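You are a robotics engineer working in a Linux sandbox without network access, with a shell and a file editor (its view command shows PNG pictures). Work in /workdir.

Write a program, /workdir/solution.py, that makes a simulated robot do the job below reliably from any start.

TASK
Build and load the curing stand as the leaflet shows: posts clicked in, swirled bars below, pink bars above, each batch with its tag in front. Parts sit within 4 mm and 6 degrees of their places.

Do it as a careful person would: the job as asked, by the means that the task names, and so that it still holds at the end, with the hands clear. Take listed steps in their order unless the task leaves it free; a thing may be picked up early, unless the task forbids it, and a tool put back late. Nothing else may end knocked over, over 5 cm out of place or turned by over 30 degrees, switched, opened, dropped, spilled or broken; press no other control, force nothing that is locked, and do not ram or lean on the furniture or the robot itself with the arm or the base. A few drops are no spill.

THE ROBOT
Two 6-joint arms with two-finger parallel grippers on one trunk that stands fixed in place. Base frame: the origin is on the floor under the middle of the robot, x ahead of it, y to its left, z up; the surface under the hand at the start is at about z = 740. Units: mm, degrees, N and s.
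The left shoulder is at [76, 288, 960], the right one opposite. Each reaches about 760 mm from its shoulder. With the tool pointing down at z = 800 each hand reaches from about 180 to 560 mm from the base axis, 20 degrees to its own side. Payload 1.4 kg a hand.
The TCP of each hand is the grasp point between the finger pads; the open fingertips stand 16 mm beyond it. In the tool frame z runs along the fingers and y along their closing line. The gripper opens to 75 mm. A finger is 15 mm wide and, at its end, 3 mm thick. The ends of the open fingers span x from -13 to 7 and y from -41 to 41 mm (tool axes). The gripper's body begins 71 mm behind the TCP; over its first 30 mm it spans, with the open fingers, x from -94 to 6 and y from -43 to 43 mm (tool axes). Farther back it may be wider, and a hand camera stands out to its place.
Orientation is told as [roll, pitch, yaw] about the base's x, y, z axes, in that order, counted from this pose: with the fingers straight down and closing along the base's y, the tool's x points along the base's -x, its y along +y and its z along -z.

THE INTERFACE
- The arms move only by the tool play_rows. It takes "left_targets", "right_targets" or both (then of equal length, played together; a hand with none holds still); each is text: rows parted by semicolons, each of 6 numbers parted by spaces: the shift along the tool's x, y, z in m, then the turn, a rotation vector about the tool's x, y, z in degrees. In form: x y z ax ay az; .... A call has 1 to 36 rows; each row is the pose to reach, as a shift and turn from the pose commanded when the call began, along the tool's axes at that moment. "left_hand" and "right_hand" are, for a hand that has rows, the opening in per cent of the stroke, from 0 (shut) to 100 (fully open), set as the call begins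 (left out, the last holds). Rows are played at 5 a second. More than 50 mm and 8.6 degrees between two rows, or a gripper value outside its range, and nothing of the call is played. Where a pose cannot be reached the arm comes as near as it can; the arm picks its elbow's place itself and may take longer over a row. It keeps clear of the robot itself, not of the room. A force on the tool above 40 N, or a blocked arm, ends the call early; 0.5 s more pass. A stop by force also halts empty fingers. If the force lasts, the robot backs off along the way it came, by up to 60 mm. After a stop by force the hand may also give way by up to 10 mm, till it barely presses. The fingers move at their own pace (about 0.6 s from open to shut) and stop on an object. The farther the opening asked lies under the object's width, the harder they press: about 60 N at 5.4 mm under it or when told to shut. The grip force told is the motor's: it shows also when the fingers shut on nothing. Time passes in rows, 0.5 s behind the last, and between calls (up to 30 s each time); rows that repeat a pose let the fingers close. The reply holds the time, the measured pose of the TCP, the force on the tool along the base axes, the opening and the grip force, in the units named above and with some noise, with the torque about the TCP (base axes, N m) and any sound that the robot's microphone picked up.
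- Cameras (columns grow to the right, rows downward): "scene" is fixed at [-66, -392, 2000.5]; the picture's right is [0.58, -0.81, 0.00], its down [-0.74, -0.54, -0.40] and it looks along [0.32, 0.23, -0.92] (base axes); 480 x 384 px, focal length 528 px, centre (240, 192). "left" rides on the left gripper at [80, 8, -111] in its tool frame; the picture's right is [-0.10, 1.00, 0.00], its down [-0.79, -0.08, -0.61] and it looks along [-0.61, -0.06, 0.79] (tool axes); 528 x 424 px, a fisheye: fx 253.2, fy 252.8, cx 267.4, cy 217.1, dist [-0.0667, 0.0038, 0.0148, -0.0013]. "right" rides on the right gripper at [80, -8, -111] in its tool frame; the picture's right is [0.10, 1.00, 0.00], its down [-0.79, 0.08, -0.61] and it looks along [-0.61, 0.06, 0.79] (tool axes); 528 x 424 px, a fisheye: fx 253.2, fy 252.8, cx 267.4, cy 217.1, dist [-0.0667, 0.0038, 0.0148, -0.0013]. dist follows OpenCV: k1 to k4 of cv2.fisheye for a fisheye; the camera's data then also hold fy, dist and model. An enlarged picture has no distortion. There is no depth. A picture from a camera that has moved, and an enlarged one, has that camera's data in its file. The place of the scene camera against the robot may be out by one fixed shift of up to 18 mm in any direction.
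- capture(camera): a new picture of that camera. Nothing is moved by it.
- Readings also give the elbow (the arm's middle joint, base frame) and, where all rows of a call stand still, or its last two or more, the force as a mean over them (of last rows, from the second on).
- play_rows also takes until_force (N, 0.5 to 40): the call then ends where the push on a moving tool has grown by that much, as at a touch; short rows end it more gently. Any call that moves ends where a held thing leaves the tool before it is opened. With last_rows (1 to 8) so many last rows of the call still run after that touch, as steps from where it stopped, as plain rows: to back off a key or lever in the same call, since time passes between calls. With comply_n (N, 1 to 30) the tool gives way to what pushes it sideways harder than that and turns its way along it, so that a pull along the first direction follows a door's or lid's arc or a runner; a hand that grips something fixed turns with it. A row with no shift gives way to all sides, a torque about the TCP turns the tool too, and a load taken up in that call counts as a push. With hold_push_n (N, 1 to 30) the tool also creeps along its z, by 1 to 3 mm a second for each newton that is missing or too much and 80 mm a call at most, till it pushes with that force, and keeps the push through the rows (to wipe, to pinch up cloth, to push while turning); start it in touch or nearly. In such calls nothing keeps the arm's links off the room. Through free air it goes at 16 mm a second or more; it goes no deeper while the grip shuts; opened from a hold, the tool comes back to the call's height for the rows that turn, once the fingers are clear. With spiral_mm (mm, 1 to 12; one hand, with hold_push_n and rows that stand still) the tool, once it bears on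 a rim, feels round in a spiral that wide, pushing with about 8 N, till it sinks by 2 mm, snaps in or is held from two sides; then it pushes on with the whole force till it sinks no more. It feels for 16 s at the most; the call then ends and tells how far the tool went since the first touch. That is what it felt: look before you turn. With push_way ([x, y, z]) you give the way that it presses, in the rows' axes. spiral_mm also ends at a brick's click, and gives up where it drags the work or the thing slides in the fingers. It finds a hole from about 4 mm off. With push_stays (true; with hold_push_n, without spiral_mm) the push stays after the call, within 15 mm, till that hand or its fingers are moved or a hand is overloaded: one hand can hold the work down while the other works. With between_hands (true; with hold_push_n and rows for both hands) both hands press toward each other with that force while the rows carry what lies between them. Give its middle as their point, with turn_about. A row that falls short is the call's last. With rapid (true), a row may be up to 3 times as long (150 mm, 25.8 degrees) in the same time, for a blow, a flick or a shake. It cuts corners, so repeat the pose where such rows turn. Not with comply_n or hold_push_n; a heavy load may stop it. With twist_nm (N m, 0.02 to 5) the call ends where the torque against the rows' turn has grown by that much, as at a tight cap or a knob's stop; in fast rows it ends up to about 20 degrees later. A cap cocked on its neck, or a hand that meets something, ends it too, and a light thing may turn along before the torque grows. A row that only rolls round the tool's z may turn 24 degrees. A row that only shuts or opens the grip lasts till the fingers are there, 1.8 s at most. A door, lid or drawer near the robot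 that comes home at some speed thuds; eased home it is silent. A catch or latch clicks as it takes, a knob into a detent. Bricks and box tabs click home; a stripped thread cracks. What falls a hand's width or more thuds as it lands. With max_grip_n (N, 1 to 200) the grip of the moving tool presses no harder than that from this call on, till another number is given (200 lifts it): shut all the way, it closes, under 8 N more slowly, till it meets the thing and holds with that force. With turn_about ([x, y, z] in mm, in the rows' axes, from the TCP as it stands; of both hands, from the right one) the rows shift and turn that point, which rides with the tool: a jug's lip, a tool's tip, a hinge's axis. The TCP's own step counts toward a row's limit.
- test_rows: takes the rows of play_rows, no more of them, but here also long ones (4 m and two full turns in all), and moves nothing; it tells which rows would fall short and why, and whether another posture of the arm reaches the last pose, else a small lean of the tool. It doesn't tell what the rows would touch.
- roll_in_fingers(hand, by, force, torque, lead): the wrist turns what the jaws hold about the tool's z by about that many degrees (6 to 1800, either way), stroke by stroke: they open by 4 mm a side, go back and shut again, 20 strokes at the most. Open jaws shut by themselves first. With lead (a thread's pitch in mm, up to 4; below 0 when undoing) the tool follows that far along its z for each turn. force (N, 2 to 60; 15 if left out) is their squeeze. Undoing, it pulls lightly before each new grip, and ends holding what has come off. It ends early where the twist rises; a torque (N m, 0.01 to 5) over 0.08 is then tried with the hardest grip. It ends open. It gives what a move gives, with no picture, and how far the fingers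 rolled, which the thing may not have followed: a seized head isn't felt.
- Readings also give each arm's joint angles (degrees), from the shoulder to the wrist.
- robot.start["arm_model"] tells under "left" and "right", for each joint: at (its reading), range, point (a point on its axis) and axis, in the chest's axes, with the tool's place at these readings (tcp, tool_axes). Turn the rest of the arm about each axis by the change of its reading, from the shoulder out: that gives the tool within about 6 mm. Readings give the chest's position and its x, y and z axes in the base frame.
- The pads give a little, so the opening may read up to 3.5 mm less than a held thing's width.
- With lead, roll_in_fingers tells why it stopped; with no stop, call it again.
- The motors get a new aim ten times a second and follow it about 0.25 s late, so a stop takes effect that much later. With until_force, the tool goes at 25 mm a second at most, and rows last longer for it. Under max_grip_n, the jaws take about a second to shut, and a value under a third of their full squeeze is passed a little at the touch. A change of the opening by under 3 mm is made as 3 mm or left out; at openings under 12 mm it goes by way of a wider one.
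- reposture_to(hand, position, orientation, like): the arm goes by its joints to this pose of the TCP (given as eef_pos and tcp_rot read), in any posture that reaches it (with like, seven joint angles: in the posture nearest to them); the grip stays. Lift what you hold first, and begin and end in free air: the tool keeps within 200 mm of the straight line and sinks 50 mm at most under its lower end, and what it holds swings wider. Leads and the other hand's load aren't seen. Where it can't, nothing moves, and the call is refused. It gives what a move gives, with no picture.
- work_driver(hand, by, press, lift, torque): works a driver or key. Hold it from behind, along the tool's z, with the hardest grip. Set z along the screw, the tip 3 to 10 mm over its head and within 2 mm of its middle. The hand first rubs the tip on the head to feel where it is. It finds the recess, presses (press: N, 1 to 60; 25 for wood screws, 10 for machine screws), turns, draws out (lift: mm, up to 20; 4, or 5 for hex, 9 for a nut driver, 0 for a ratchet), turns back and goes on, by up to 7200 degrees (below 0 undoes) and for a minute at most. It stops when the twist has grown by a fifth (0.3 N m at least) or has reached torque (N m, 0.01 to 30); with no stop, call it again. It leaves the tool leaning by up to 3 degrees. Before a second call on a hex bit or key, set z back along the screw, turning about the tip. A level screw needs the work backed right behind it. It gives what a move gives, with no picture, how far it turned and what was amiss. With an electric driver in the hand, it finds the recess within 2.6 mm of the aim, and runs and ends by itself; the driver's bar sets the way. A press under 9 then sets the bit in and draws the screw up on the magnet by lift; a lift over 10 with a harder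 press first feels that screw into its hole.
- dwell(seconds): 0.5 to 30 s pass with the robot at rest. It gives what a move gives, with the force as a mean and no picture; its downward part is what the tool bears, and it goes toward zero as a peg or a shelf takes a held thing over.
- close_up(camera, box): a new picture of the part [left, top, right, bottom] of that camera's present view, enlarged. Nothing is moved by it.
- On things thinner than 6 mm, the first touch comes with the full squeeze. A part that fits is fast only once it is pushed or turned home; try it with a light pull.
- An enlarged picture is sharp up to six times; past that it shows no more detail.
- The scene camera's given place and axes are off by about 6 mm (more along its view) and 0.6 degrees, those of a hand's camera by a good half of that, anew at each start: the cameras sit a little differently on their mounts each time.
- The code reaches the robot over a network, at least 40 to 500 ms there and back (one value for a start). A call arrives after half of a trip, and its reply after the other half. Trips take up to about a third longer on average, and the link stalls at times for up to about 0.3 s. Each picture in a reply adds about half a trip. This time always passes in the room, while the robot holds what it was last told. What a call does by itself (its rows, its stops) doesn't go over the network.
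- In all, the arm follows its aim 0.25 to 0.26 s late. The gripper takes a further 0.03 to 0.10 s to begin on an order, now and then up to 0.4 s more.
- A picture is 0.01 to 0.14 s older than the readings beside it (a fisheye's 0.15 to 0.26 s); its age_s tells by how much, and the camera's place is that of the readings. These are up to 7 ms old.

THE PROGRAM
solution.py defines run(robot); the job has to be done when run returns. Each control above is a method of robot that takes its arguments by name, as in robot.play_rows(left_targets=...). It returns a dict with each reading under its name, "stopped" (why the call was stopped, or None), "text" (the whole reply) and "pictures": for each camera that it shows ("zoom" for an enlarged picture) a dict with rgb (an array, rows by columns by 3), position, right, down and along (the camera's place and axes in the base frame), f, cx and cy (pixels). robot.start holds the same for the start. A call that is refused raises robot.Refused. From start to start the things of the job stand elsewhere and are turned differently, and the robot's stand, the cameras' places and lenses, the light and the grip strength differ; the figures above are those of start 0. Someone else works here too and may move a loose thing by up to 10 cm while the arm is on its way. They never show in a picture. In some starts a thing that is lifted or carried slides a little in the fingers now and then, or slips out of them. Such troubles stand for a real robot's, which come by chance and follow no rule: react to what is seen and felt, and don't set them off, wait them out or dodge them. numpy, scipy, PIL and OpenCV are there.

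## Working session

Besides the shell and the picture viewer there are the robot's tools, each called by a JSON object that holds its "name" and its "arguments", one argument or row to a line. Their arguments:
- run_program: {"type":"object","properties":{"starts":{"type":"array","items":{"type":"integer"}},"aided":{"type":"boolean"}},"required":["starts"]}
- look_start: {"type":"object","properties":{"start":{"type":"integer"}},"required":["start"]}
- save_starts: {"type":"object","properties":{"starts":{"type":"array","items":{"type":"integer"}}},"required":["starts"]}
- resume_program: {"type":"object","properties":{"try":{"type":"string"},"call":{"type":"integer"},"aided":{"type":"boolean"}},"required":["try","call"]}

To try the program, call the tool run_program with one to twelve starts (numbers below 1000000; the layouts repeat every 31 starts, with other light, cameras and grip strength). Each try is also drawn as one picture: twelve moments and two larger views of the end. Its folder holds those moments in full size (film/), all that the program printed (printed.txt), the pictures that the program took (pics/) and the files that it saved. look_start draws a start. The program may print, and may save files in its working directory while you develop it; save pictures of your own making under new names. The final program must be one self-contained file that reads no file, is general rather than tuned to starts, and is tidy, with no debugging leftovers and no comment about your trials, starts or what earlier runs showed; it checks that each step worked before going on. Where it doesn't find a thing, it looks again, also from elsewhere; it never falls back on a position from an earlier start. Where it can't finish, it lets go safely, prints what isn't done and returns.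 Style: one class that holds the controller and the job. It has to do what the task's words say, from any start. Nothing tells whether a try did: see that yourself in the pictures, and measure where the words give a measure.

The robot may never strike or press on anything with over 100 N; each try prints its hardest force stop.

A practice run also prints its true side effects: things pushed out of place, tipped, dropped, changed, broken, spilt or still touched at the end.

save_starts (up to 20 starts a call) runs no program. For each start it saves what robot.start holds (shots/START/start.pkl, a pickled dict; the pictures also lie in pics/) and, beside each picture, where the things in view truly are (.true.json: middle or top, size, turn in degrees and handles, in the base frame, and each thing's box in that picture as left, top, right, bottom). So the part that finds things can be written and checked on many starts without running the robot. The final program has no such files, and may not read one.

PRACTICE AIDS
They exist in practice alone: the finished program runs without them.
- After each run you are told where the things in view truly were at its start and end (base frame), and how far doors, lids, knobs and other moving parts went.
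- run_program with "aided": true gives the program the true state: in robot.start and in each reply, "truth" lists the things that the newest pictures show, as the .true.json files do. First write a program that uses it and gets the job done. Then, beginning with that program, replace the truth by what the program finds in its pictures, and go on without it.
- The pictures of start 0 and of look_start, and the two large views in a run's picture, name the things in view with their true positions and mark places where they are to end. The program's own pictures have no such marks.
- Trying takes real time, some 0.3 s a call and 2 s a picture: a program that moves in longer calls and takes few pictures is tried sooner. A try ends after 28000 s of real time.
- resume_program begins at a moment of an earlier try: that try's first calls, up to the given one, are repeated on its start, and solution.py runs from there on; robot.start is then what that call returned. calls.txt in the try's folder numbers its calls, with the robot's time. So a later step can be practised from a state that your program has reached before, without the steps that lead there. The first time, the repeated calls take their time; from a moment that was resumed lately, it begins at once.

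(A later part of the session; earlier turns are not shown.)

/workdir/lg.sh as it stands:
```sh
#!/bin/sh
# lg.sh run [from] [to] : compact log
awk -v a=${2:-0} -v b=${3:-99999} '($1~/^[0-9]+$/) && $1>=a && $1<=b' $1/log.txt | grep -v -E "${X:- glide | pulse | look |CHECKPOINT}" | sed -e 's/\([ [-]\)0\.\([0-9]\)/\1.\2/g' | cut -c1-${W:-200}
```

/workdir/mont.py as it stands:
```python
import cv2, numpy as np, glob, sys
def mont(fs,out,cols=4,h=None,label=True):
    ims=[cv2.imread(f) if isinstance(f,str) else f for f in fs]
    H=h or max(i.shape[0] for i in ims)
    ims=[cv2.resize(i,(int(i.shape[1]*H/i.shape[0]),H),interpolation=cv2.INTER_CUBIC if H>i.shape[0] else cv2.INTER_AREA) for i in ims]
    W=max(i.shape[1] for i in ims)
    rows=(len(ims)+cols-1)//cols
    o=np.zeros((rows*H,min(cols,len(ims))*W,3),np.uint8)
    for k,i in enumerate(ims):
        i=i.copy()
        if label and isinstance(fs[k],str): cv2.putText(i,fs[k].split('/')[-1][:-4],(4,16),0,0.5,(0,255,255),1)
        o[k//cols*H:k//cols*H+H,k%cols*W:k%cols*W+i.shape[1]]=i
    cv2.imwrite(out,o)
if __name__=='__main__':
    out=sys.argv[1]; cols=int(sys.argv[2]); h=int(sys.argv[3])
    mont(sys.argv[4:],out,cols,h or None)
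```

{"name": "run_program", "arguments": {
  "starts": [10,11,12,13,14,15,16,17,18,19]
}}

```text
start 10: the program ran to its end; ended at 3438 s after 3044 calls; force stops 0; side effects: none; picture: runs/042_start10/film.png
truly, at the start (base frame, mm): bottom slatted shelf middle [409.0, -64.0, 748.0], turned -91.0 degrees; green-ended shelf middle [257.0, -63.0, 748.0], turned -90.0 degrees; swirled soap bar middle [215.0, 218.0, 770.0], turned -94.0 degrees; swirled soap bar middle [272.0, 199.0, 770.0], turned -86.0 degrees; swirled soap bar middle [322.0, 215.0, 770.0], turned -94.0 degrees; swirled soap bar middle [398.0, 168.0, 770.0], turned -97.0 degrees; swirled soap bar middle [454.0, 184.0, 770.0], turned -86.0 degrees; swirled soap bar middle [522.0, 218.0, 770.0], turned -103.0 degrees; batch tag middle [527.0, 63.0, 764.0], turned -87.0 degrees; rose clay soap bar middle [204.0, -304.0, 770.0], turned -80.0 degrees; rose clay soap bar middle [282.0, -354.0, 770.0], turned -93.0 degrees; rose clay soap bar middle [335.0, -329.0, 770.0], turned -93.0 degrees; rose clay soap bar middle [399.0, -309.0, 770.0], turned -98.0 degrees; rose clay soap bar middle [462.0, -358.0, 770.0], turned -93.0 degrees; rose clay soap bar middle [568.0, -310.0, 770.0], turned -91.0 degrees; batch tag middle [541.0, -207.0, 764.0], turned -87.0 degrees
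truly, at the end (base frame, mm): bottom slatted shelf middle [409.0, -64.0, 748.0], turned -90.0 degrees; green-ended shelf middle [409.0, -65.0, 851.0], turned -90.0 degrees; swirled soap bar middle [416.0, -186.0, 778.0], turned 179.0 degrees; swirled soap bar middle [418.0, -137.0, 778.0], turned 180.0 degrees; swirled soap bar middle [418.0, -87.0, 778.0], turned 0.0 degrees; swirled soap bar middle [419.0, -41.0, 778.0], turned 180.0 degrees; swirled soap bar middle [420.0, 7.0, 778.0], turned 0.0 degrees; swirled soap bar middle [420.0, 55.0, 778.0], turned 180.0 degrees; batch tag middle [352.0, -64.0, 763.0], turned -90.0 degrees; rose clay soap bar middle [418.0, -185.0, 880.0], turned 180.0 degrees; rose clay soap bar middle [418.0, 56.0, 880.0], turned 0.0 degrees; rose clay soap bar middle [418.0, 8.0, 880.0], turned -180.0 degrees; rose clay soap bar middle [418.0, -40.0, 880.0], turned 0.0 degrees; rose clay soap bar middle [416.0, -90.0, 880.0], turned 0.0 degrees; rose clay soap bar middle [416.0, -136.0, 880.0], turned 0.0 degrees; batch tag middle [352.0, -65.0, 865.0], turned -90.0 degrees
The stand is built and loaded.

start 11: the program ran to its end; ended at 1145 s after 677 calls; force stops 0; side effects: none; picture: runs/042_start11/film.png
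truly, at the start (base frame, mm): bottom slatted shelf middle [414.0, 30.0, 748.0], turned -90.0 degrees; green-ended shelf middle [242.0, 31.0, 748.0], turned -88.0 degrees; swirled soap bar middle [189.0, 266.0, 770.0], turned -85.0 degrees; swirled soap bar middle [243.0, 294.0, 770.0], turned -96.0 degrees; swirled soap bar middle [303.0, 302.0, 770.0], turned -97.0 degrees; swirled soap bar middle [382.0, 265.0, 770.0], turned -85.0 degrees; swirled soap bar middle [455.0, 264.0, 770.0], turned -83.0 degrees; swirled soap bar middle [542.0, 291.0, 770.0], turned -87.0 degrees; batch tag middle [544.0, 158.0, 764.0], turned -95.0 degrees; rose clay soap bar middle [196.0, -242.0, 770.0], turned -87.0 degrees; rose clay soap bar middle [260.0, -211.0, 770.0], turned -81.0 degrees; rose clay soap bar middle [332.0, -244.0, 770.0], turned -104.0 degrees; rose clay soap bar middle [399.0, -247.0, 770.0], turned -88.0 degrees; rose clay soap bar middle [458.0, -231.0, 770.0], turned -95.0 degrees; rose clay soap bar middle [535.0, -220.0, 770.0], turned -107.0 degrees; batch tag middle [522.0, -111.0, 764.0], turned -95.0 degrees
truly, at the end (base frame, mm): bottom slatted shelf middle [415.0, 30.0, 748.0], turned -90.0 degrees; green-ended shelf middle [415.0, 31.0, 851.0], turned -90.0 degrees; swirled soap bar middle [423.0, 150.0, 778.0], turned 180.0 degrees; swirled soap bar middle [423.0, -91.0, 778.0], turned -180.0 degrees; swirled soap bar middle [421.0, -42.0, 778.0], turned -180.0 degrees; swirled soap bar middle [426.0, 8.0, 778.0], turned 0.0 degrees; swirled soap bar middle [425.0, 55.0, 778.0], turned -2.0 degrees; swirled soap bar middle [421.0, 103.0, 778.0], turned 0.0 degrees; batch tag middle [358.0, 31.0, 763.0], turned -89.0 degrees; rose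 clay soap bar middle [423.0, -89.0, 880.0], turned -180.0 degrees; rose clay soap bar middle [424.0, 152.0, 880.0], turned 1.0 degrees; rose clay soap bar middle [424.0, 56.0, 880.0], turned 180.0 degrees; rose clay soap bar middle [424.0, 7.0, 880.0], turned -180.0 degrees; rose clay soap bar middle [423.0, 104.0, 880.0], turned -180.0 degrees; rose clay soap bar middle [424.0, -41.0, 880.0], turned -180.0 degrees; batch tag middle [358.0, 31.0, 865.0], turned -90.0 degrees
The stand is built and loaded.

start 12: the program ran to its end; ended at 1182 s after 777 calls; force stops 0; side effects: none; picture: runs/042_start12/film.png
truly, at the start (base frame, mm): bottom slatted shelf middle [415.0, -70.0, 748.0], turned -90.0 degrees; green-ended shelf middle [231.0, -86.0, 748.0], turned -89.0 degrees; swirled soap bar middle [197.0, 203.0, 770.0], turned -102.0 degrees; swirled soap bar middle [260.0, 157.0, 770.0], turned -96.0 degrees; swirled soap bar middle [314.0, 165.0, 770.0], turned -83.0 degrees; swirled soap bar middle [401.0, 187.0, 770.0], turned -84.0 degrees; swirled soap bar middle [461.0, 170.0, 770.0], turned -91.0 degrees; swirled soap bar middle [523.0, 159.0, 770.0], turned -93.0 degrees; batch tag middle [517.0, 49.0, 764.0], turned -87.0 degrees; rose clay soap bar middle [216.0, -347.0, 770.0], turned -78.0 degrees; rose clay soap bar middle [280.0, -337.0, 770.0], turned -91.0 degrees; rose clay soap bar middle [336.0, -303.0, 770.0], turned -87.0 degrees; rose clay soap bar middle [397.0, -306.0, 770.0], turned -96.0 degrees; rose clay soap bar middle [453.0, -355.0, 770.0], turned -87.0 degrees; rose clay soap bar middle [542.0, -352.0, 770.0], turned -64.0 degrees; batch tag middle [531.0, -221.0, 764.0], turned -87.0 degrees
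truly, at the end (base frame, mm): bottom slatted shelf middle [413.0, -69.0, 748.0], turned -90.0 degrees; green-ended shelf middle [413.0, -68.0, 851.0], turned -89.0 degrees; swirled soap bar middle [421.0, 53.0, 778.0], turned 1.0 degrees; swirled soap bar middle [425.0, -188.0, 778.0], turned -179.0 degrees; swirled soap bar middle [425.0, -141.0, 778.0], turned -180.0 degrees; swirled soap bar middle [424.0, -91.0, 778.0], turned 1.0 degrees; swirled soap bar middle [423.0, -43.0, 778.0], turned 1.0 degrees; swirled soap bar middle [423.0, 3.0, 778.0], turned 0.0 degrees; batch tag middle [357.0, -68.0, 763.0], turned -89.0 degrees; rose clay soap bar middle [420.0, 53.0, 880.0], turned 1.0 degrees; rose clay soap bar middle [422.0, 6.0, 880.0], turned 1.0 degrees; rose clay soap bar middle [421.0, -42.0, 880.0], turned 1.0 degrees; rose clay soap bar middle [422.0, -92.0, 880.0], turned 1.0 degrees; rose clay soap bar middle [423.0, -139.0, 880.0], turned 1.0 degrees; rose clay soap bar middle [425.0, -187.0, 880.0], turned 1.0 degrees; batch tag middle [357.0, -69.0, 865.0], turned -89.0 degrees
The stand is built and loaded.

start 13: the program ran to its end; ended at 1305 s after 742 calls; force stops 0; side effects: none; picture: runs/042_start13/film.png
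truly, at the start (base frame, mm): bottom slatted shelf middle [425.0, 80.0, 748.0], turned -88.0 degrees; green-ended shelf middle [257.0, 89.0, 748.0], turned -87.0 degrees; swirled soap bar middle [204.0, 344.0, 770.0], turned -87.0 degrees; swirled soap bar middle [269.0, 360.0, 770.0], turned -94.0 degrees; swirled soap bar middle [317.0, 329.0, 770.0], turned -88.0 degrees; swirled soap bar middle [391.0, 328.0, 770.0], turned -79.0 degrees; swirled soap bar middle [462.0, 345.0, 770.0], turned -95.0 degrees; swirled soap bar middle [534.0, 353.0, 770.0], turned -71.0 degrees; batch tag middle [539.0, 208.0, 764.0], turned -90.0 degrees; rose clay soap bar middle [198.0, -191.0, 770.0], turned -103.0 degrees; rose clay soap bar middle [260.0, -202.0, 770.0], turned -83.0 degrees; rose clay soap bar middle [324.0, -192.0, 770.0], turned -107.0 degrees; rose clay soap bar middle [388.0, -199.0, 770.0], turned -96.0 degrees; rose clay soap bar middle [444.0, -180.0, 770.0], turned -78.0 degrees; rose clay soap bar middle [528.0, -159.0, 770.0], turned -88.0 degrees; batch tag middle [539.0, -62.0, 764.0], turned -90.0 degrees
truly, at the end (base frame, mm): bottom slatted shelf middle [425.0, 80.0, 748.0], turned -88.0 degrees; green-ended shelf middle [424.0, 80.0, 851.0], turned -88.0 degrees; swirled soap bar middle [438.0, -38.0, 778.0], turned -178.0 degrees; swirled soap bar middle [435.0, 8.0, 778.0], turned -178.0 degrees; swirled soap bar middle [435.0, 56.0, 778.0], turned 2.0 degrees; swirled soap bar middle [432.0, 105.0, 778.0], turned 2.0 degrees; swirled soap bar middle [431.0, 151.0, 778.0], turned -178.0 degrees; swirled soap bar middle [427.0, 202.0, 778.0], turned 2.0 degrees; batch tag middle [368.0, 79.0, 763.0], turned -88.0 degrees; rose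 clay soap bar middle [438.0, -39.0, 880.0], turned 3.0 degrees; rose clay soap bar middle [429.0, 201.0, 880.0], turned 2.0 degrees; rose clay soap bar middle [430.0, 153.0, 880.0], turned 2.0 degrees; rose clay soap bar middle [434.0, 57.0, 880.0], turned -178.0 degrees; rose clay soap bar middle [433.0, 106.0, 880.0], turned -178.0 degrees; rose clay soap bar middle [436.0, 9.0, 880.0], turned -178.0 degrees; batch tag middle [367.0, 77.0, 865.0], turned -88.0 degrees
The stand is built and loaded.

start 14: the program ran to its end; ended at 1044 s after 557 calls; force stops 0; side effects: none; picture: runs/042_start14/film.png
truly, at the start (base frame, mm): bottom slatted shelf middle [416.0, 87.0, 748.0], turned -88.0 degrees; green-ended shelf middle [244.0, 87.0, 748.0], turned -86.0 degrees; swirled soap bar middle [192.0, 326.0, 770.0], turned -73.0 degrees; swirled soap bar middle [276.0, 326.0, 770.0], turned -97.0 degrees; swirled soap bar middle [339.0, 369.0, 770.0], turned -85.0 degrees; swirled soap bar middle [405.0, 330.0, 770.0], turned -91.0 degrees; swirled soap bar middle [450.0, 331.0, 770.0], turned -89.0 degrees; swirled soap bar middle [563.0, 356.0, 770.0], turned -79.0 degrees; batch tag middle [550.0, 218.0, 764.0], turned -92.0 degrees; rose clay soap bar middle [200.0, -209.0, 770.0], turned -97.0 degrees; rose clay soap bar middle [257.0, -175.0, 770.0], turned -102.0 degrees; rose clay soap bar middle [326.0, -174.0, 770.0], turned -77.0 degrees; rose clay soap bar middle [390.0, -196.0, 770.0], turned -99.0 degrees; rose clay soap bar middle [459.0, -191.0, 770.0], turned -93.0 degrees; rose clay soap bar middle [580.0, -174.0, 770.0], turned -125.0 degrees; batch tag middle [541.0, -52.0, 764.0], turned -92.0 degrees
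truly, at the end (base frame, mm): bottom slatted shelf middle [416.0, 87.0, 748.0], turned -88.0 degrees; green-ended shelf middle [415.0, 88.0, 851.0], turned -88.0 degrees; swirled soap bar middle [418.0, 208.0, 778.0], turned -178.0 degrees; swirled soap bar middle [428.0, -32.0, 778.0], turned -178.0 degrees; swirled soap bar middle [427.0, 16.0, 778.0], turned 2.0 degrees; swirled soap bar middle [426.0, 62.0, 778.0], turned 2.0 degrees; swirled soap bar middle [423.0, 112.0, 778.0], turned 2.0 degrees; swirled soap bar middle [419.0, 161.0, 778.0], turned 2.0 degrees; batch tag middle [359.0, 86.0, 763.0], turned -88.0 degrees; rose clay soap bar middle [200.0, -209.0, 770.0], turned -97.0 degrees; rose clay soap bar middle [418.0, 207.0, 880.0], turned 3.0 degrees; rose clay soap bar middle [421.0, 161.0, 880.0], turned 3.0 degrees; rose clay soap bar middle [390.0, -196.0, 770.0], turned -99.0 degrees; rose clay soap bar middle [459.0, -191.0, 770.0], turned -93.0 degrees; rose clay soap bar middle [580.0, -174.0, 770.0], turned -125.0 degrees; batch tag middle [344.0, -283.0, 758.0], turned 180.0 degrees
Stopped because the pink bar is not where it was. Not in place: pink bar (4), rose tag (1).

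start 15: the program ran to its end; ended at 1247 s after 787 calls; force stops 0; side effects: none; picture: runs/042_start15/film.png
truly, at the start (base frame, mm): bottom slatted shelf middle [465.0, -70.0, 748.0], turned -90.0 degrees; green-ended shelf middle [290.0, -80.0, 748.0], turned -87.0 degrees; swirled soap bar middle [250.0, 159.0, 770.0], turned -80.0 degrees; swirled soap bar middle [324.0, 173.0, 770.0], turned -91.0 degrees; swirled soap bar middle [384.0, 195.0, 770.0], turned -71.0 degrees; swirled soap bar middle [449.0, 178.0, 770.0], turned -90.0 degrees; swirled soap bar middle [496.0, 163.0, 770.0], turned -87.0 degrees; swirled soap bar middle [582.0, 179.0, 770.0], turned -99.0 degrees; batch tag middle [598.0, 71.0, 764.0], turned -95.0 degrees; rose clay soap bar middle [245.0, -365.0, 770.0], turned -76.0 degrees; rose clay soap bar middle [317.0, -366.0, 770.0], turned -93.0 degrees; rose clay soap bar middle [389.0, -329.0, 770.0], turned -91.0 degrees; rose clay soap bar middle [437.0, -311.0, 770.0], turned -89.0 degrees; rose clay soap bar middle [506.0, -364.0, 770.0], turned -102.0 degrees; rose clay soap bar middle [598.0, -344.0, 770.0], turned -87.0 degrees; batch tag middle [576.0, -198.0, 764.0], turned -95.0 degrees
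truly, at the end (base frame, mm): bottom slatted shelf middle [463.0, -70.0, 748.0], turned -90.0 degrees; green-ended shelf middle [463.0, -70.0, 851.0], turned -90.0 degrees; swirled soap bar middle [474.0, -189.0, 778.0], turned 180.0 degrees; swirled soap bar middle [472.0, -143.0, 778.0], turned 180.0 degrees; swirled soap bar middle [473.0, -94.0, 778.0], turned -180.0 degrees; swirled soap bar middle [472.0, -47.0, 778.0], turned 180.0 degrees; swirled soap bar middle [472.0, 1.0, 778.0], turned -1.0 degrees; swirled soap bar middle [475.0, 48.0, 778.0], turned 0.0 degrees; batch tag middle [405.0, -70.0, 763.0], turned -90.0 degrees; rose clay soap bar middle [473.0, 51.0, 880.0], turned 0.0 degrees; rose clay soap bar middle [471.0, 4.0, 880.0], turned 0.0 degrees; rose clay soap bar middle [473.0, -44.0, 880.0], turned -180.0 degrees; rose clay soap bar middle [471.0, -95.0, 880.0], turned 0.0 degrees; rose clay soap bar middle [471.0, -142.0, 880.0], turned -180.0 degrees; rose clay soap bar middle [473.0, -188.0, 880.0], turned 0.0 degrees; batch tag middle [407.0, -69.0, 865.0], turned -90.0 degrees
The stand is built and loaded.

start 16: the program ran to its end; ended at 1386 s after 686 calls; force stops 0; side effects: none; picture: runs/042_start16/film.png
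truly, at the start (base frame, mm): bottom slatted shelf middle [414.0, 80.0, 748.0], turned -90.0 degrees; green-ended shelf middle [246.0, 69.0, 748.0], turned -91.0 degrees; swirled soap bar middle [206.0, 312.0, 770.0], turned -80.0 degrees; swirled soap bar middle [280.0, 351.0, 770.0], turned -96.0 degrees; swirled soap bar middle [335.0, 351.0, 770.0], turned -93.0 degrees; swirled soap bar middle [384.0, 310.0, 770.0], turned -91.0 degrees; swirled soap bar middle [443.0, 351.0, 770.0], turned -105.0 degrees; swirled soap bar middle [505.0, 355.0, 770.0], turned -102.0 degrees; batch tag middle [526.0, 224.0, 764.0], turned -91.0 degrees; rose clay soap bar middle [203.0, -174.0, 770.0], turned -67.0 degrees; rose clay soap bar middle [270.0, -168.0, 770.0], turned -92.0 degrees; rose clay soap bar middle [332.0, -181.0, 770.0], turned -80.0 degrees; rose clay soap bar middle [390.0, -170.0, 770.0], turned -88.0 degrees; rose clay soap bar middle [449.0, -157.0, 770.0], turned -70.0 degrees; rose clay soap bar middle [522.0, -190.0, 770.0], turned -105.0 degrees; batch tag middle [520.0, -46.0, 764.0], turned -91.0 degrees
truly, at the end (base frame, mm): bottom slatted shelf middle [415.0, 80.0, 748.0], turned -90.0 degrees; green-ended shelf middle [415.0, 79.0, 851.0], turned -90.0 degrees; swirled soap bar middle [423.0, -42.0, 778.0], turned 180.0 degrees; swirled soap bar middle [423.0, 8.0, 778.0], turned 180.0 degrees; swirled soap bar middle [424.0, 56.0, 778.0], turned 0.0 degrees; swirled soap bar middle [422.0, 104.0, 778.0], turned -1.0 degrees; swirled soap bar middle [422.0, 153.0, 778.0], turned 180.0 degrees; swirled soap bar middle [423.0, 201.0, 778.0], turned 179.0 degrees; batch tag middle [358.0, 81.0, 763.0], turned -90.0 degrees; rose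 clay soap bar middle [424.0, 7.0, 880.0], turned -180.0 degrees; rose clay soap bar middle [424.0, 200.0, 880.0], turned 0.0 degrees; rose clay soap bar middle [424.0, 152.0, 880.0], turned 0.0 degrees; rose clay soap bar middle [423.0, 103.0, 880.0], turned 180.0 degrees; rose clay soap bar middle [486.0, -124.0, 789.0], turned -65.0 degrees; rose clay soap bar middle [424.0, 55.0, 880.0], turned -180.0 degrees; batch tag middle [353.0, -289.0, 758.0], turned -179.0 degrees
Stopped because no arm reaches. Not in place: pink bar (1), rose tag (1).

start 17: the program ran to its end; ended at 1126 s after 631 calls; force stops 0; side effects: none; picture: runs/042_start17/film.png
truly, at the start (base frame, mm): bottom slatted shelf middle [456.0, 21.0, 748.0], turned -87.0 degrees; green-ended shelf middle [279.0, 32.0, 748.0], turned -85.0 degrees; swirled soap bar middle [192.0, 290.0, 770.0], turned -79.0 degrees; swirled soap bar middle [274.0, 278.0, 770.0], turned -81.0 degrees; swirled soap bar middle [332.0, 288.0, 770.0], turned -94.0 degrees; swirled soap bar middle [392.0, 292.0, 770.0], turned -72.0 degrees; swirled soap bar middle [465.0, 287.0, 770.0], turned -90.0 degrees; swirled soap bar middle [555.0, 287.0, 770.0], turned -122.0 degrees; batch tag middle [575.0, 169.0, 764.0], turned -90.0 degrees; rose clay soap bar middle [188.0, -266.0, 770.0], turned -100.0 degrees; rose clay soap bar middle [277.0, -246.0, 770.0], turned -99.0 degrees; rose clay soap bar middle [340.0, -243.0, 770.0], turned -90.0 degrees; rose clay soap bar middle [397.0, -244.0, 770.0], turned -82.0 degrees; rose clay soap bar middle [454.0, -227.0, 770.0], turned -93.0 degrees; rose clay soap bar middle [538.0, -254.0, 770.0], turned -69.0 degrees; corner post middle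 [574.0, 109.0, 805.0], turned 90.0 degrees
truly, at the end (base frame, mm): bottom slatted shelf middle [456.0, 21.0, 748.0], turned -87.0 degrees; green-ended shelf middle [456.0, 22.0, 851.0], turned -87.0 degrees; swirled soap bar middle [458.0, 141.0, 778.0], turned -177.0 degrees; swirled soap bar middle [472.0, -99.0, 778.0], turned -177.0 degrees; swirled soap bar middle [469.0, -52.0, 778.0], turned 3.0 degrees; swirled soap bar middle [466.0, -3.0, 778.0], turned 3.0 degrees; swirled soap bar middle [462.0, 46.0, 778.0], turned 3.0 degrees; swirled soap bar middle [461.0, 94.0, 778.0], turned -177.0 degrees; batch tag middle [399.0, 18.0, 763.0], turned -86.0 degrees; rose clay soap bar middle [188.0, -266.0, 770.0], turned -100.0 degrees; rose clay soap bar middle [459.0, 142.0, 880.0], turned 3.0 degrees; rose clay soap bar middle [462.0, 95.0, 880.0], turned 3.0 degrees; rose clay soap bar middle [464.0, 45.0, 880.0], turned 3.0 degrees; rose clay soap bar middle [467.0, -1.0, 880.0], turned -177.0 degrees; rose clay soap bar middle [466.0, -51.0, 880.0], turned 3.0 degrees; batch tag middle [377.0, -346.0, 758.0], turned -179.0 degrees
Stopped because the pink bar is not where it was. Not in place: pink bar (1), rose tag (1).

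start 18: the program ran to its end; ended at 445 s after 209 calls; force stops 0; side effects: none; picture: runs/042_start18/film.png
truly, at the start (base frame, mm): bottom slatted shelf middle [417.0, -61.0, 748.0], turned -89.0 degrees; green-ended shelf middle [251.0, -86.0, 748.0], turned -91.0 degrees; swirled soap bar middle [197.0, 154.0, 770.0], turned -92.0 degrees; swirled soap bar middle [264.0, 172.0, 770.0], turned -70.0 degrees; swirled soap bar middle [329.0, 197.0, 770.0], turned -88.0 degrees; swirled soap bar middle [402.0, 201.0, 770.0], turned -95.0 degrees; swirled soap bar middle [458.0, 196.0, 770.0], turned -94.0 degrees; swirled soap bar middle [518.0, 173.0, 770.0], turned -87.0 degrees; batch tag middle [526.0, 55.0, 764.0], turned -90.0 degrees; rose clay soap bar middle [204.0, -344.0, 770.0], turned -98.0 degrees; rose clay soap bar middle [258.0, -338.0, 770.0], turned -95.0 degrees; rose clay soap bar middle [327.0, -364.0, 770.0], turned -82.0 degrees; rose clay soap bar middle [394.0, -304.0, 770.0], turned -76.0 degrees; rose clay soap bar middle [456.0, -327.0, 770.0], turned -87.0 degrees; rose clay soap bar middle [526.0, -338.0, 770.0], turned -110.0 degrees; batch tag middle [527.0, -215.0, 764.0], turned -90.0 degrees
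truly, at the end (base frame, mm): bottom slatted shelf middle [417.0, -61.0, 748.0], turned -89.0 degrees; green-ended shelf middle [251.0, -86.0, 748.0], turned -91.0 degrees; swirled soap bar middle [425.0, 59.0, 778.0], turned 1.0 degrees; swirled soap bar middle [428.0, -183.0, 778.0], turned -179.0 degrees; swirled soap bar middle [427.0, -134.0, 778.0], turned -179.0 degrees; swirled soap bar middle [426.0, -85.0, 778.0], turned 1.0 degrees; swirled soap bar middle [424.0, -36.0, 778.0], turned 1.0 degrees; swirled soap bar middle [424.0, 11.0, 778.0], turned 1.0 degrees; batch tag middle [528.0, 56.0, 769.0], turned -87.0 degrees; rose clay soap bar middle [204.0, -344.0, 770.0], turned -98.0 degrees; rose clay soap bar middle [258.0, -338.0, 770.0], turned -95.0 degrees; rose clay soap bar middle [327.0, -364.0, 770.0], turned -82.0 degrees; rose clay soap bar middle [394.0, -304.0, 770.0], turned -76.0 degrees; rose clay soap bar middle [456.0, -327.0, 770.0], turned -87.0 degrees; rose clay soap bar middle [526.0, -338.0, 770.0], turned -110.0 degrees; batch tag middle [527.0, -215.0, 764.0], turned -90.0 degrees
Stopped because the swirl tag was not found again. Not in place: swirl tag (1), post (4), green shelf (1), pink bar (6), rose tag (1).

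start 19: the program ran to its end; ended at 1245 s after 849 calls; force stops 0; side effects: none; picture: runs/042_start19/film.png
truly, at the start (base frame, mm): bottom slatted shelf middle [465.0, -56.0, 748.0], turned -87.0 degrees; green-ended shelf middle [287.0, -65.0, 748.0], turned -90.0 degrees; swirled soap bar middle [249.0, 203.0, 770.0], turned -75.0 degrees; swirled soap bar middle [314.0, 196.0, 770.0], turned -75.0 degrees; swirled soap bar middle [391.0, 192.0, 770.0], turned -85.0 degrees; swirled soap bar middle [452.0, 177.0, 770.0], turned -94.0 degrees; swirled soap bar middle [500.0, 191.0, 770.0], turned -90.0 degrees; swirled soap bar middle [602.0, 206.0, 770.0], turned -68.0 degrees; batch tag middle [586.0, 66.0, 764.0], turned -90.0 degrees; rose clay soap bar middle [324.0, -418.0, 770.0], turned -89.0 degrees; rose clay soap bar middle [319.0, -313.0, 770.0], turned -92.0 degrees; rose clay soap bar middle [379.0, -302.0, 770.0], turned -77.0 degrees; rose clay soap bar middle [448.0, -329.0, 770.0], turned -86.0 degrees; rose clay soap bar middle [508.0, -334.0, 770.0], turned -80.0 degrees; rose clay soap bar middle [576.0, -347.0, 770.0], turned -106.0 degrees; batch tag middle [585.0, -204.0, 764.0], turned -90.0 degrees
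truly, at the end (base frame, mm): bottom slatted shelf middle [465.0, -56.0, 748.0], turned -87.0 degrees; green-ended shelf middle [465.0, -56.0, 851.0], turned -87.0 degrees; swirled soap bar middle [482.0, -174.0, 778.0], turned -177.0 degrees; swirled soap bar middle [477.0, -127.0, 778.0], turned -177.0 degrees; swirled soap bar middle [473.0, -78.0, 778.0], turned -177.0 degrees; swirled soap bar middle [472.0, -32.0, 778.0], turned 3.0 degrees; swirled soap bar middle [470.0, 16.0, 778.0], turned 2.0 degrees; swirled soap bar middle [469.0, 63.0, 778.0], turned 3.0 degrees; batch tag middle [407.0, -58.0, 763.0], turned -87.0 degrees; rose clay soap bar middle [470.0, 17.0, 880.0], turned 3.0 degrees; rose clay soap bar middle [468.0, 64.0, 880.0], turned -177.0 degrees; rose clay soap bar middle [472.0, -30.0, 880.0], turned 3.0 degrees; rose clay soap bar middle [475.0, -79.0, 880.0], turned 3.0 degrees; rose clay soap bar middle [475.0, -127.0, 880.0], turned -177.0 degrees; rose clay soap bar middle [480.0, -174.0, 880.0], turned -177.0 degrees; batch tag middle [408.0, -58.0, 865.0], turned -87.0 degrees
The stand is built and loaded.
```

```bash
cd /workdir; K='swirt|roset' python3 st.py runs/042_start* | cut -c1-230
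```

```text
runs/042_start10
 196 swirt19L t20 t2386 L341 p1328 | in -1.3,0.7,-2 0.1,0.8,-3 -0.3,0.9,-5 1.0,-0.3,1 -0.4,0.3,-0 0.3,1.1,-1 -0.2,-0.3,0 0.5,-0.9,1 0.1,0.4,-1 0.4,0.1,-1 1.0,0.1,1 -1.4,-0.9,2 -1.0,0.3,1 -0.9,0.6,1 -1.0,1.0,0 -1.8,1.1,-2 -0.5,0.8,
 2613 roset20R t25 t53 L4 p10 | in  | dn  | res 1,0,0 0.89 
 2988 roset20L t20 t77 L8 p22 | in -2.0,0.6,0 0.2,0.6,-4 | dn -1 | res -0,-0,1 0.80 
runs/042_start11
 181 swirt19L t20 t13 L1 p0 | in  | dn  | res  
 184 swirt19L t20 t78 L10 p32 | in -0.2,0.1,-1 0.2,0.2,-1 -0.7,1.2,-4 | dn -0 | res 0,1,0 1.00 
 255 roset20R t25 t45 L4 p6 | in  | dn  | res -0,-0,-0 0.93 
 489 pinkb13R t35 t51 L4 p6 | in -2.0,0.0,-4 | dn -0 | res -1,1,1 0.83 SHORT
 512 pinkb15R t28 t52 L5 p12 | in -2.9,-0.8,-6 | dn 0 | res -0,1,-0 0.74 SHORT SHORT
 616 roset20R t20 t82 L8 p24 | in -0.0,-0.1,-1 0.1,-0.1,-1 0.4,-0.5,-5 | dn -0 | res 0,1,0 0.73 
runs/042_start12
 212 swirt19L t20 t103 L14 p55 | in 0.1,0.9,-1 -0.7,0.9,-4 | dn -1 | res 1,1,0 1.00 
 310 roset20R t25 t43 L4 p3 | in  | dn  | res -1,0,0 0.95 
 496 grees1R t0 t14 L3 p0 | in  | dn  | res  TROUBLE the green shelf is not where it was
 702 roset20L t20 t92 L10 p37 | in -2.2,-0.8,0 -0.4,0.3,-4 | dn 1 | res 1,-0,0 0.82 
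runs/042_start13
 201 swirt19L t20 t64 L8 p22 | in -0.4,0.2,-1 -0.2,0.1,-1 -0.4,0.2,-6 | dn -0 | res 1,1,0 1.00 
 257 roset20R t25 t45 L4 p6 | in  | dn  | res 0,1,2 0.99 
 604 pinkb14L t28 t34 L4 p0 | in  | dn  | res  TROUBLE the pink bar is not where it was
 615 pinkb14L t28 t29 L4 p0 | in  | dn  | res  TROUBLE the pink bar is not where it was
 625 pinkb14L t28 t29 L4 p0 | in  | dn  | res  TROUBLE the pink bar is not where it was
 635 pinkb14L t28 t29 L4 p0 | in  | dn  | res  TROUBLE the pink bar is not where it was
 645 pinkb14L t35 t28 L4 p0 | in  | dn  | res  TROUBLE the pink bar is not where it was
 655 pinkb14L t35 t28 L4 p0 | in  | dn  | res  TROUBLE the pink bar is not where it was
 692 roset20R t20 t80 L6 p22 | in -0.8,-0.3,-4 | dn 1 | res 0,-1,0 0.87 
runs/042_start14
 180 swirt19L t20 t76 L7 p30 | in -1.2,0.5,-0 -1.0,0.4,-0 0.0,0.7,-6 | dn -0 | res 1,1,0 0.98 
 242 roset20R t25 t45 L4 p5 | in  | dn  | res 0,-1,1 1.00 
 483 pinkb17L t28 t28 L4 p0 | in  | dn  | res  TROUBLE the pink bar is not where it was
 492 pinkb17L t28 t28 L4 p0 | in  | dn  | res  TROUBLE the pink bar is not where it was
 502 pinkb17L t28 t27 L4 p0 | in  | dn  | res  TROUBLE the pink bar is not where it was
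 512 pinkb17L t28 t28 L4 p0 | in  | dn  | res  TROUBLE the pink bar is not where it was
 522 pinkb17L t28 t27 L4 p0 | in  | dn  | res  TROUBLE the pink bar is not where it was
 532 pinkb17L t28 t28 L4 p0 | in  | dn  | res  TROUBLE the pink bar is not where it was
 542 pinkb17L t28 t27 L4 p0 | in  | dn  | res  TROUBLE the pink bar is not where it was
 552 pinkb17L t28 t22 L1 p0 | in  | dn  | res  TROUBLE the pink bar is not where it was
runs/042_start15
 224 swirt19L t30 t9 L1 p0 | in  | dn  | res  STOP stopped in row 25 (left hand): the arm TROUBLE the left hand was stopped: stopped in row
 227 swirt19L t30 t18 L3 p0 | in  | dn  | res  TROUBLE the swirl tag is not where it was
 234 swirt19L t30 t22 L5 p0 | in  | dn  | res  TROUBLE the swirl tag is not where it was
 242 swirt19L t30 t10 L1 p0 | in  | dn  | res  
 245 swirt19L t35 t86 L10 p42 | in -0.8,0.0,-0 -0.9,-0.0,-0 0.4,0.8,-6 | dn -0 | res -2,-0,0 0.99 
 325 roset20R t25 t58 L4 p16 | in  | dn  | res -2,0,0 1.00 
 723 roset20L t25 t87 L6 p37 | in 0.0,-0.5,-4 | dn 3 -1 | res 0,1,0 0.84 
runs/042_start16
 188 swirt19L t20 t6 L1 p0 | in  | dn  | res  
 190 swirt19L t20 t68 L6 p23 | in -0.0,0.7,-5 | dn -0 | res 0,1,0 1.00 
 236 roset20R t25 t52 L4 p7 | in  | dn  | res -0,-0,1 0.96 
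 526 pinkb13R t28 t135 L15 p3 | in  | dn  | res  STOP stopped in row 8 (right hand): the held TROUBLE the pink bar slipped out
 594 pinkb18R t35 t184 L23 p23 | in -2.2,0.1,-2 -2.3,-0.1,-3 3.9,-0.7,-0 4.0,-0.6,-0 -3.7,-0.3,-1 -4.2,-0.2,-1 5.2,-0.0,-0 5.5,0.1,-0 -5.6,0.7,-1 -6.0,0.7,-1 0.7,0.1,-3 | dn 1 | res -0,-0,-0 0.79 TROUBLE no arm reaches TROUBLE no 
runs/042_start17
 201 swirt19L t20 t4 L1 p0 | in  | dn  | res  
 203 swirt19L t20 t49 L8 p15 | in -0.4,0.6,-0 -0.1,0.9,-3 | dn 0 | res 1,1,0 1.00 
 249 roset20R t30 t58 L4 p17 | in  | dn  | res 0,-0,1 0.84 
 572 pinkb17R t10 t103 L11 p10 | in -3.4,-0.8,-8 | dn 1 | res -3,-1,0 0.87 TROUBLE no arm reaches TROUBLE no arm reaches TROUBLE no arm reaches TROUBLE no arm reaches TROUBLE no arm reaches TROUBLE no arm reaches
 613 pinkb14L t35 t46 L4 p0 | in  | dn  | res  TROUBLE the pink bar is not where it was
 625 pinkb14L t35 t30 L1 p0 | in  | dn  | res  TROUBLE the pink bar is not where it was
runs/042_start18
 184 swirt19L t20 t69 L6 p6 | in  | dn  | res  STOP stopped in row 6 (left hand): the held TROUBLE the swirl tag slipped out
runs/042_start19
 237 swirt19L t25 t56 L5 p26 | in 0.3,0.6,-4 | dn 0 | res -2,0,1 0.95 
 284 roset20R t25 t53 L4 p11 | in  | dn  | res -0,0,0 1.00 
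 806 roset20L t25 t63 L6 p17 | in 0.6,0.5,-6 | dn 0 | res -0,1,1 0.73 
```

```bash
cd /workdir && X=' glide | pulse |CHECKPOINT' sh lg.sh runs/042_start14 483 503 | cut -c1-170; X=' glide | pulse |CHECKPOINT' sh lg.sh runs/042_start17 560 631 | grep -E 'plan|follow|TROUBLE|refound| bar ' | cut -c1-170;  X=' glide | pulse |CHECKPOINT' sh lg.sh runs/042_start13 604 615 | cut -c1-170; ls runs/042_start14/o048* runs/042_start17/o06* runs/042_start13/o060*
```

```text
483 829 look left [427.5 161.9 943.1] jump [.27 .62 -.33 .02 -.02 .20] b0.75 g0.95
483 829 result pink bar [-.40 1.02 -.43 -.52 -.57 -.22] .78
483 829 plan pink bar 17 left turn 180 0 tilt 28.00 lean -14 at [.00 .00 13.0] open 44 spare 5
485 840 look left [213.3 -201.2 825.9] jump [-.80 1.42 -1.97 .13 .50 .29] p0.63
485 840 follow pink bar 17 [-2.20 -3.6 1.18 -.08 .04 .81] .42
485 840 follow pink bar 17 [-1.91 -2.73 2.15 -.24 .33 .65] .43
485 840 TROUBLE the pink bar is not where it was
488 847 look left [189.9 -132.5 907.2] jump [-.86 -.48 -.10 .43 .18 -.24] p0.89
490 852 look left [225.5 -116.1 928.6] jump [-.22 .02 .40 -.13 -.02 .06] p0.75
492 857 look left [267.5 -158.0 925.2] jump [-.53 -.37 -.61 -.36 -.13 -.04] g1.00
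492 857 refound pink bar .72 [.84 -3.9 -.47 -.76 .08 .01]
492 857 plan pink bar 17 left turn 180 0 tilt 28.00 lean -14 at [.00 .00 13.0] open 44 spare 8
495 868 look left [214.2 -205.2 824.9] jump [1.19 .70 -.09 .16 .07 .16] p0.62
495 868 follow pink bar 17 [-3.8 -.64 .95 -.02 .04 .93] .43
495 868 follow pink bar 17 [-3.4 .49 1.95 .08 .30 .66] .43
495 868 TROUBLE the pink bar is not where it was
498 875 look left [190.2 -137.6 907.4] jump [-.68 -.36 .07 .39 .12 -.17] p0.86
500 880 look left [226.3 -119.1 927.4] jump [-.16 -.15 .57 -.18 -.04 -.00] p0.77
502 885 look left [267.4 -162.3 921.3] jump [-.88 -.66 .17 .12 .13 -.17] p0.81
502 885 refound pink bar .86 [-.75 .93 -.02 .55 -.06 .85]
502 885 plan pink bar 17 left turn 180 0 tilt 28.00 lean -14 at [.00 .00 13.0] open 44 spare 8
560 916 grip pink bar [.05 .02 .13 -.03 -.16 -.04] .76
565 921 grip pink bar [-.18 -.07 -.01 -.04 .14 .04] .76
567 923 grip pink bar [-1.19 -.08 .57 -.09 .38 -.04] .76
569 925 grip pink bar [.06 .00 .14 .05 -.48 -.10] .72
572 929 result pink bar [-.06 .32 .78 -.69 -.13 -.09] .82
572 929 plan pink bar 17 right turn 0 0 tilt 10.00 lean 7 at [.00 .00 13.0] open 44 spare 8
574 936 follow pink bar 17 [-1.35 -1.94 -.48 -.02 .19 -.04] .86
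582 953 grip pink bar [-.13 -.22 1.44 -.16 -.87 .06] .82
585 956 grip pink bar [-.25 -.03 .34 .05 -.40 -.03] .80
591 962 grip pink bar [-.04 -.06 .13 -.10 -.09 .01] .79
593 965 grip pink bar [-.62 .02 .14 -.15 .48 -.09] .78
595 966 grip pink bar [-.06 -.10 .01 -.03 .04 -.08] .79
598 970 result pink bar [-2.64 -.99 .38 -.49 -.06 .04] .87
598 970 TROUBLE no arm reaches
600 980 TROUBLE no arm reaches
602 990 TROUBLE no arm reaches
604 1001 TROUBLE no arm reaches
606 1011 TROUBLE no arm reaches
608 1022 TROUBLE no arm reaches
610 1032 plan pink bar 14 right turn 180 0 tilt 10.00 lean -21 at [-20.0 .00 22.0] open 41 spare .50
613 1050 follow pink bar 14 [2.59 -.89 .10 -.10 -.16 .16] .51
613 1050 follow pink bar 14 [2.71 -1.01 .03 -.35 -.65 .18] .51
613 1050 plan pink bar 14 left turn 180 0 tilt 35.00 lean -17 at [-20.0 .00 22.0] open 41 spare .50
618 1078 follow pink bar 14 [-2.71 -3.8 1.31 -.05 -.07 .55] .42
618 1078 follow pink bar 14 [-2.21 -2.61 2.26 -.18 -.20 .35] .43
618 1078 TROUBLE the pink bar is not where it was
625 1096 refound pink bar .62 [-.49 -3.4 -.87 -.45 .05 .26]
625 1096 plan pink bar 14 left turn 180 0 tilt 35.00 lean -17 at [-20.0 .00 22.0] open 41 spare .50
628 1115 follow pink bar 14 [-2.49 -1.72 1.12 -.10 -.05 .74] .44
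628 1115 follow pink bar 14 [-1.74 -.01 2.32 -.24 -.18 .30] .45
628 1115 TROUBLE the pink bar is not where it was
628 1115 GIVEUP the pink bar is not where it was
604 997 look right [432.1 11.3 949.8] jump [.33 .24 1.26 .17 -.06 -.00] b0.93 g0.96
604 997 result pink bar [.24 -.17 .15 -.48 -.01 -.08] .86
604 997 plan pink bar 14 left turn 0 0 tilt 28.00 lean -14 at [-20.0 .00 22.0] open 44 spare 4
608 1016 look left [198.4 -166.3 836.7] jump [-.65 .86 .12 .04 .25 .41] 
608 1016 follow pink bar 14 [-1.27 -2.76 .78 .05 -.07 .22] .37
608 1016 follow pink bar 14 [-.12 -.32 3.7 -.52 .35 -.15] .46
608 1016 TROUBLE the pink bar is not where it was
611 1022 look left [176.1 -115.9 904.6] jump [-.07 -.14 -2.08 .22 .21 -.06] b0.46 g0.82
613 1027 look left [208.0 -99.2 927.4] jump [.04 .14 1.36 -.14 -.14 .05] 
615 1031 look left [250.1 -140.9 917.2] jump [-1.63 -.78 -1.74 .09 -.07 -.29] b0.42 g1.00
615 1031 refound pink bar .66 [3.00 -1.64 -1.98 -.45 -.14 .67]
615 1031 plan pink bar 14 left turn 0 0 tilt 28.00 lean -14 at [.00 .00 13.0] open 44 spare 2.50
runs/042_start13/o0601.jpg
runs/042_start13/o0604.jpg
runs/042_start13/o0608.jpg
runs/042_start14/o0480.jpg
runs/042_start14/o0483.jpg
runs/042_start14/o0485.jpg
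runs/042_start14/o0488.jpg
runs/042_start17/o0600.jpg
runs/042_start17/o0602.jpg
runs/042_start17/o0604.jpg
runs/042_start17/o0606.jpg
runs/042_start17/o0608.jpg
runs/042_start17/o0610.jpg
runs/042_start17/o0613.jpg
runs/042_start17/o0618.jpg
runs/042_start17/o0621.jpg
runs/042_start17/o0623.jpg
runs/042_start17/o0625.jpg
runs/042_start17/o0628.jpg
```

```bash
cd /workdir && python3 mont.py v/m.jpg 2 560 runs/042_start14/o0485.jpg runs/042_start17/o0618.jpg runs/042_start13/o0608.jpg runs/042_start17/o0613.jpg
```

```text
(no output)
```

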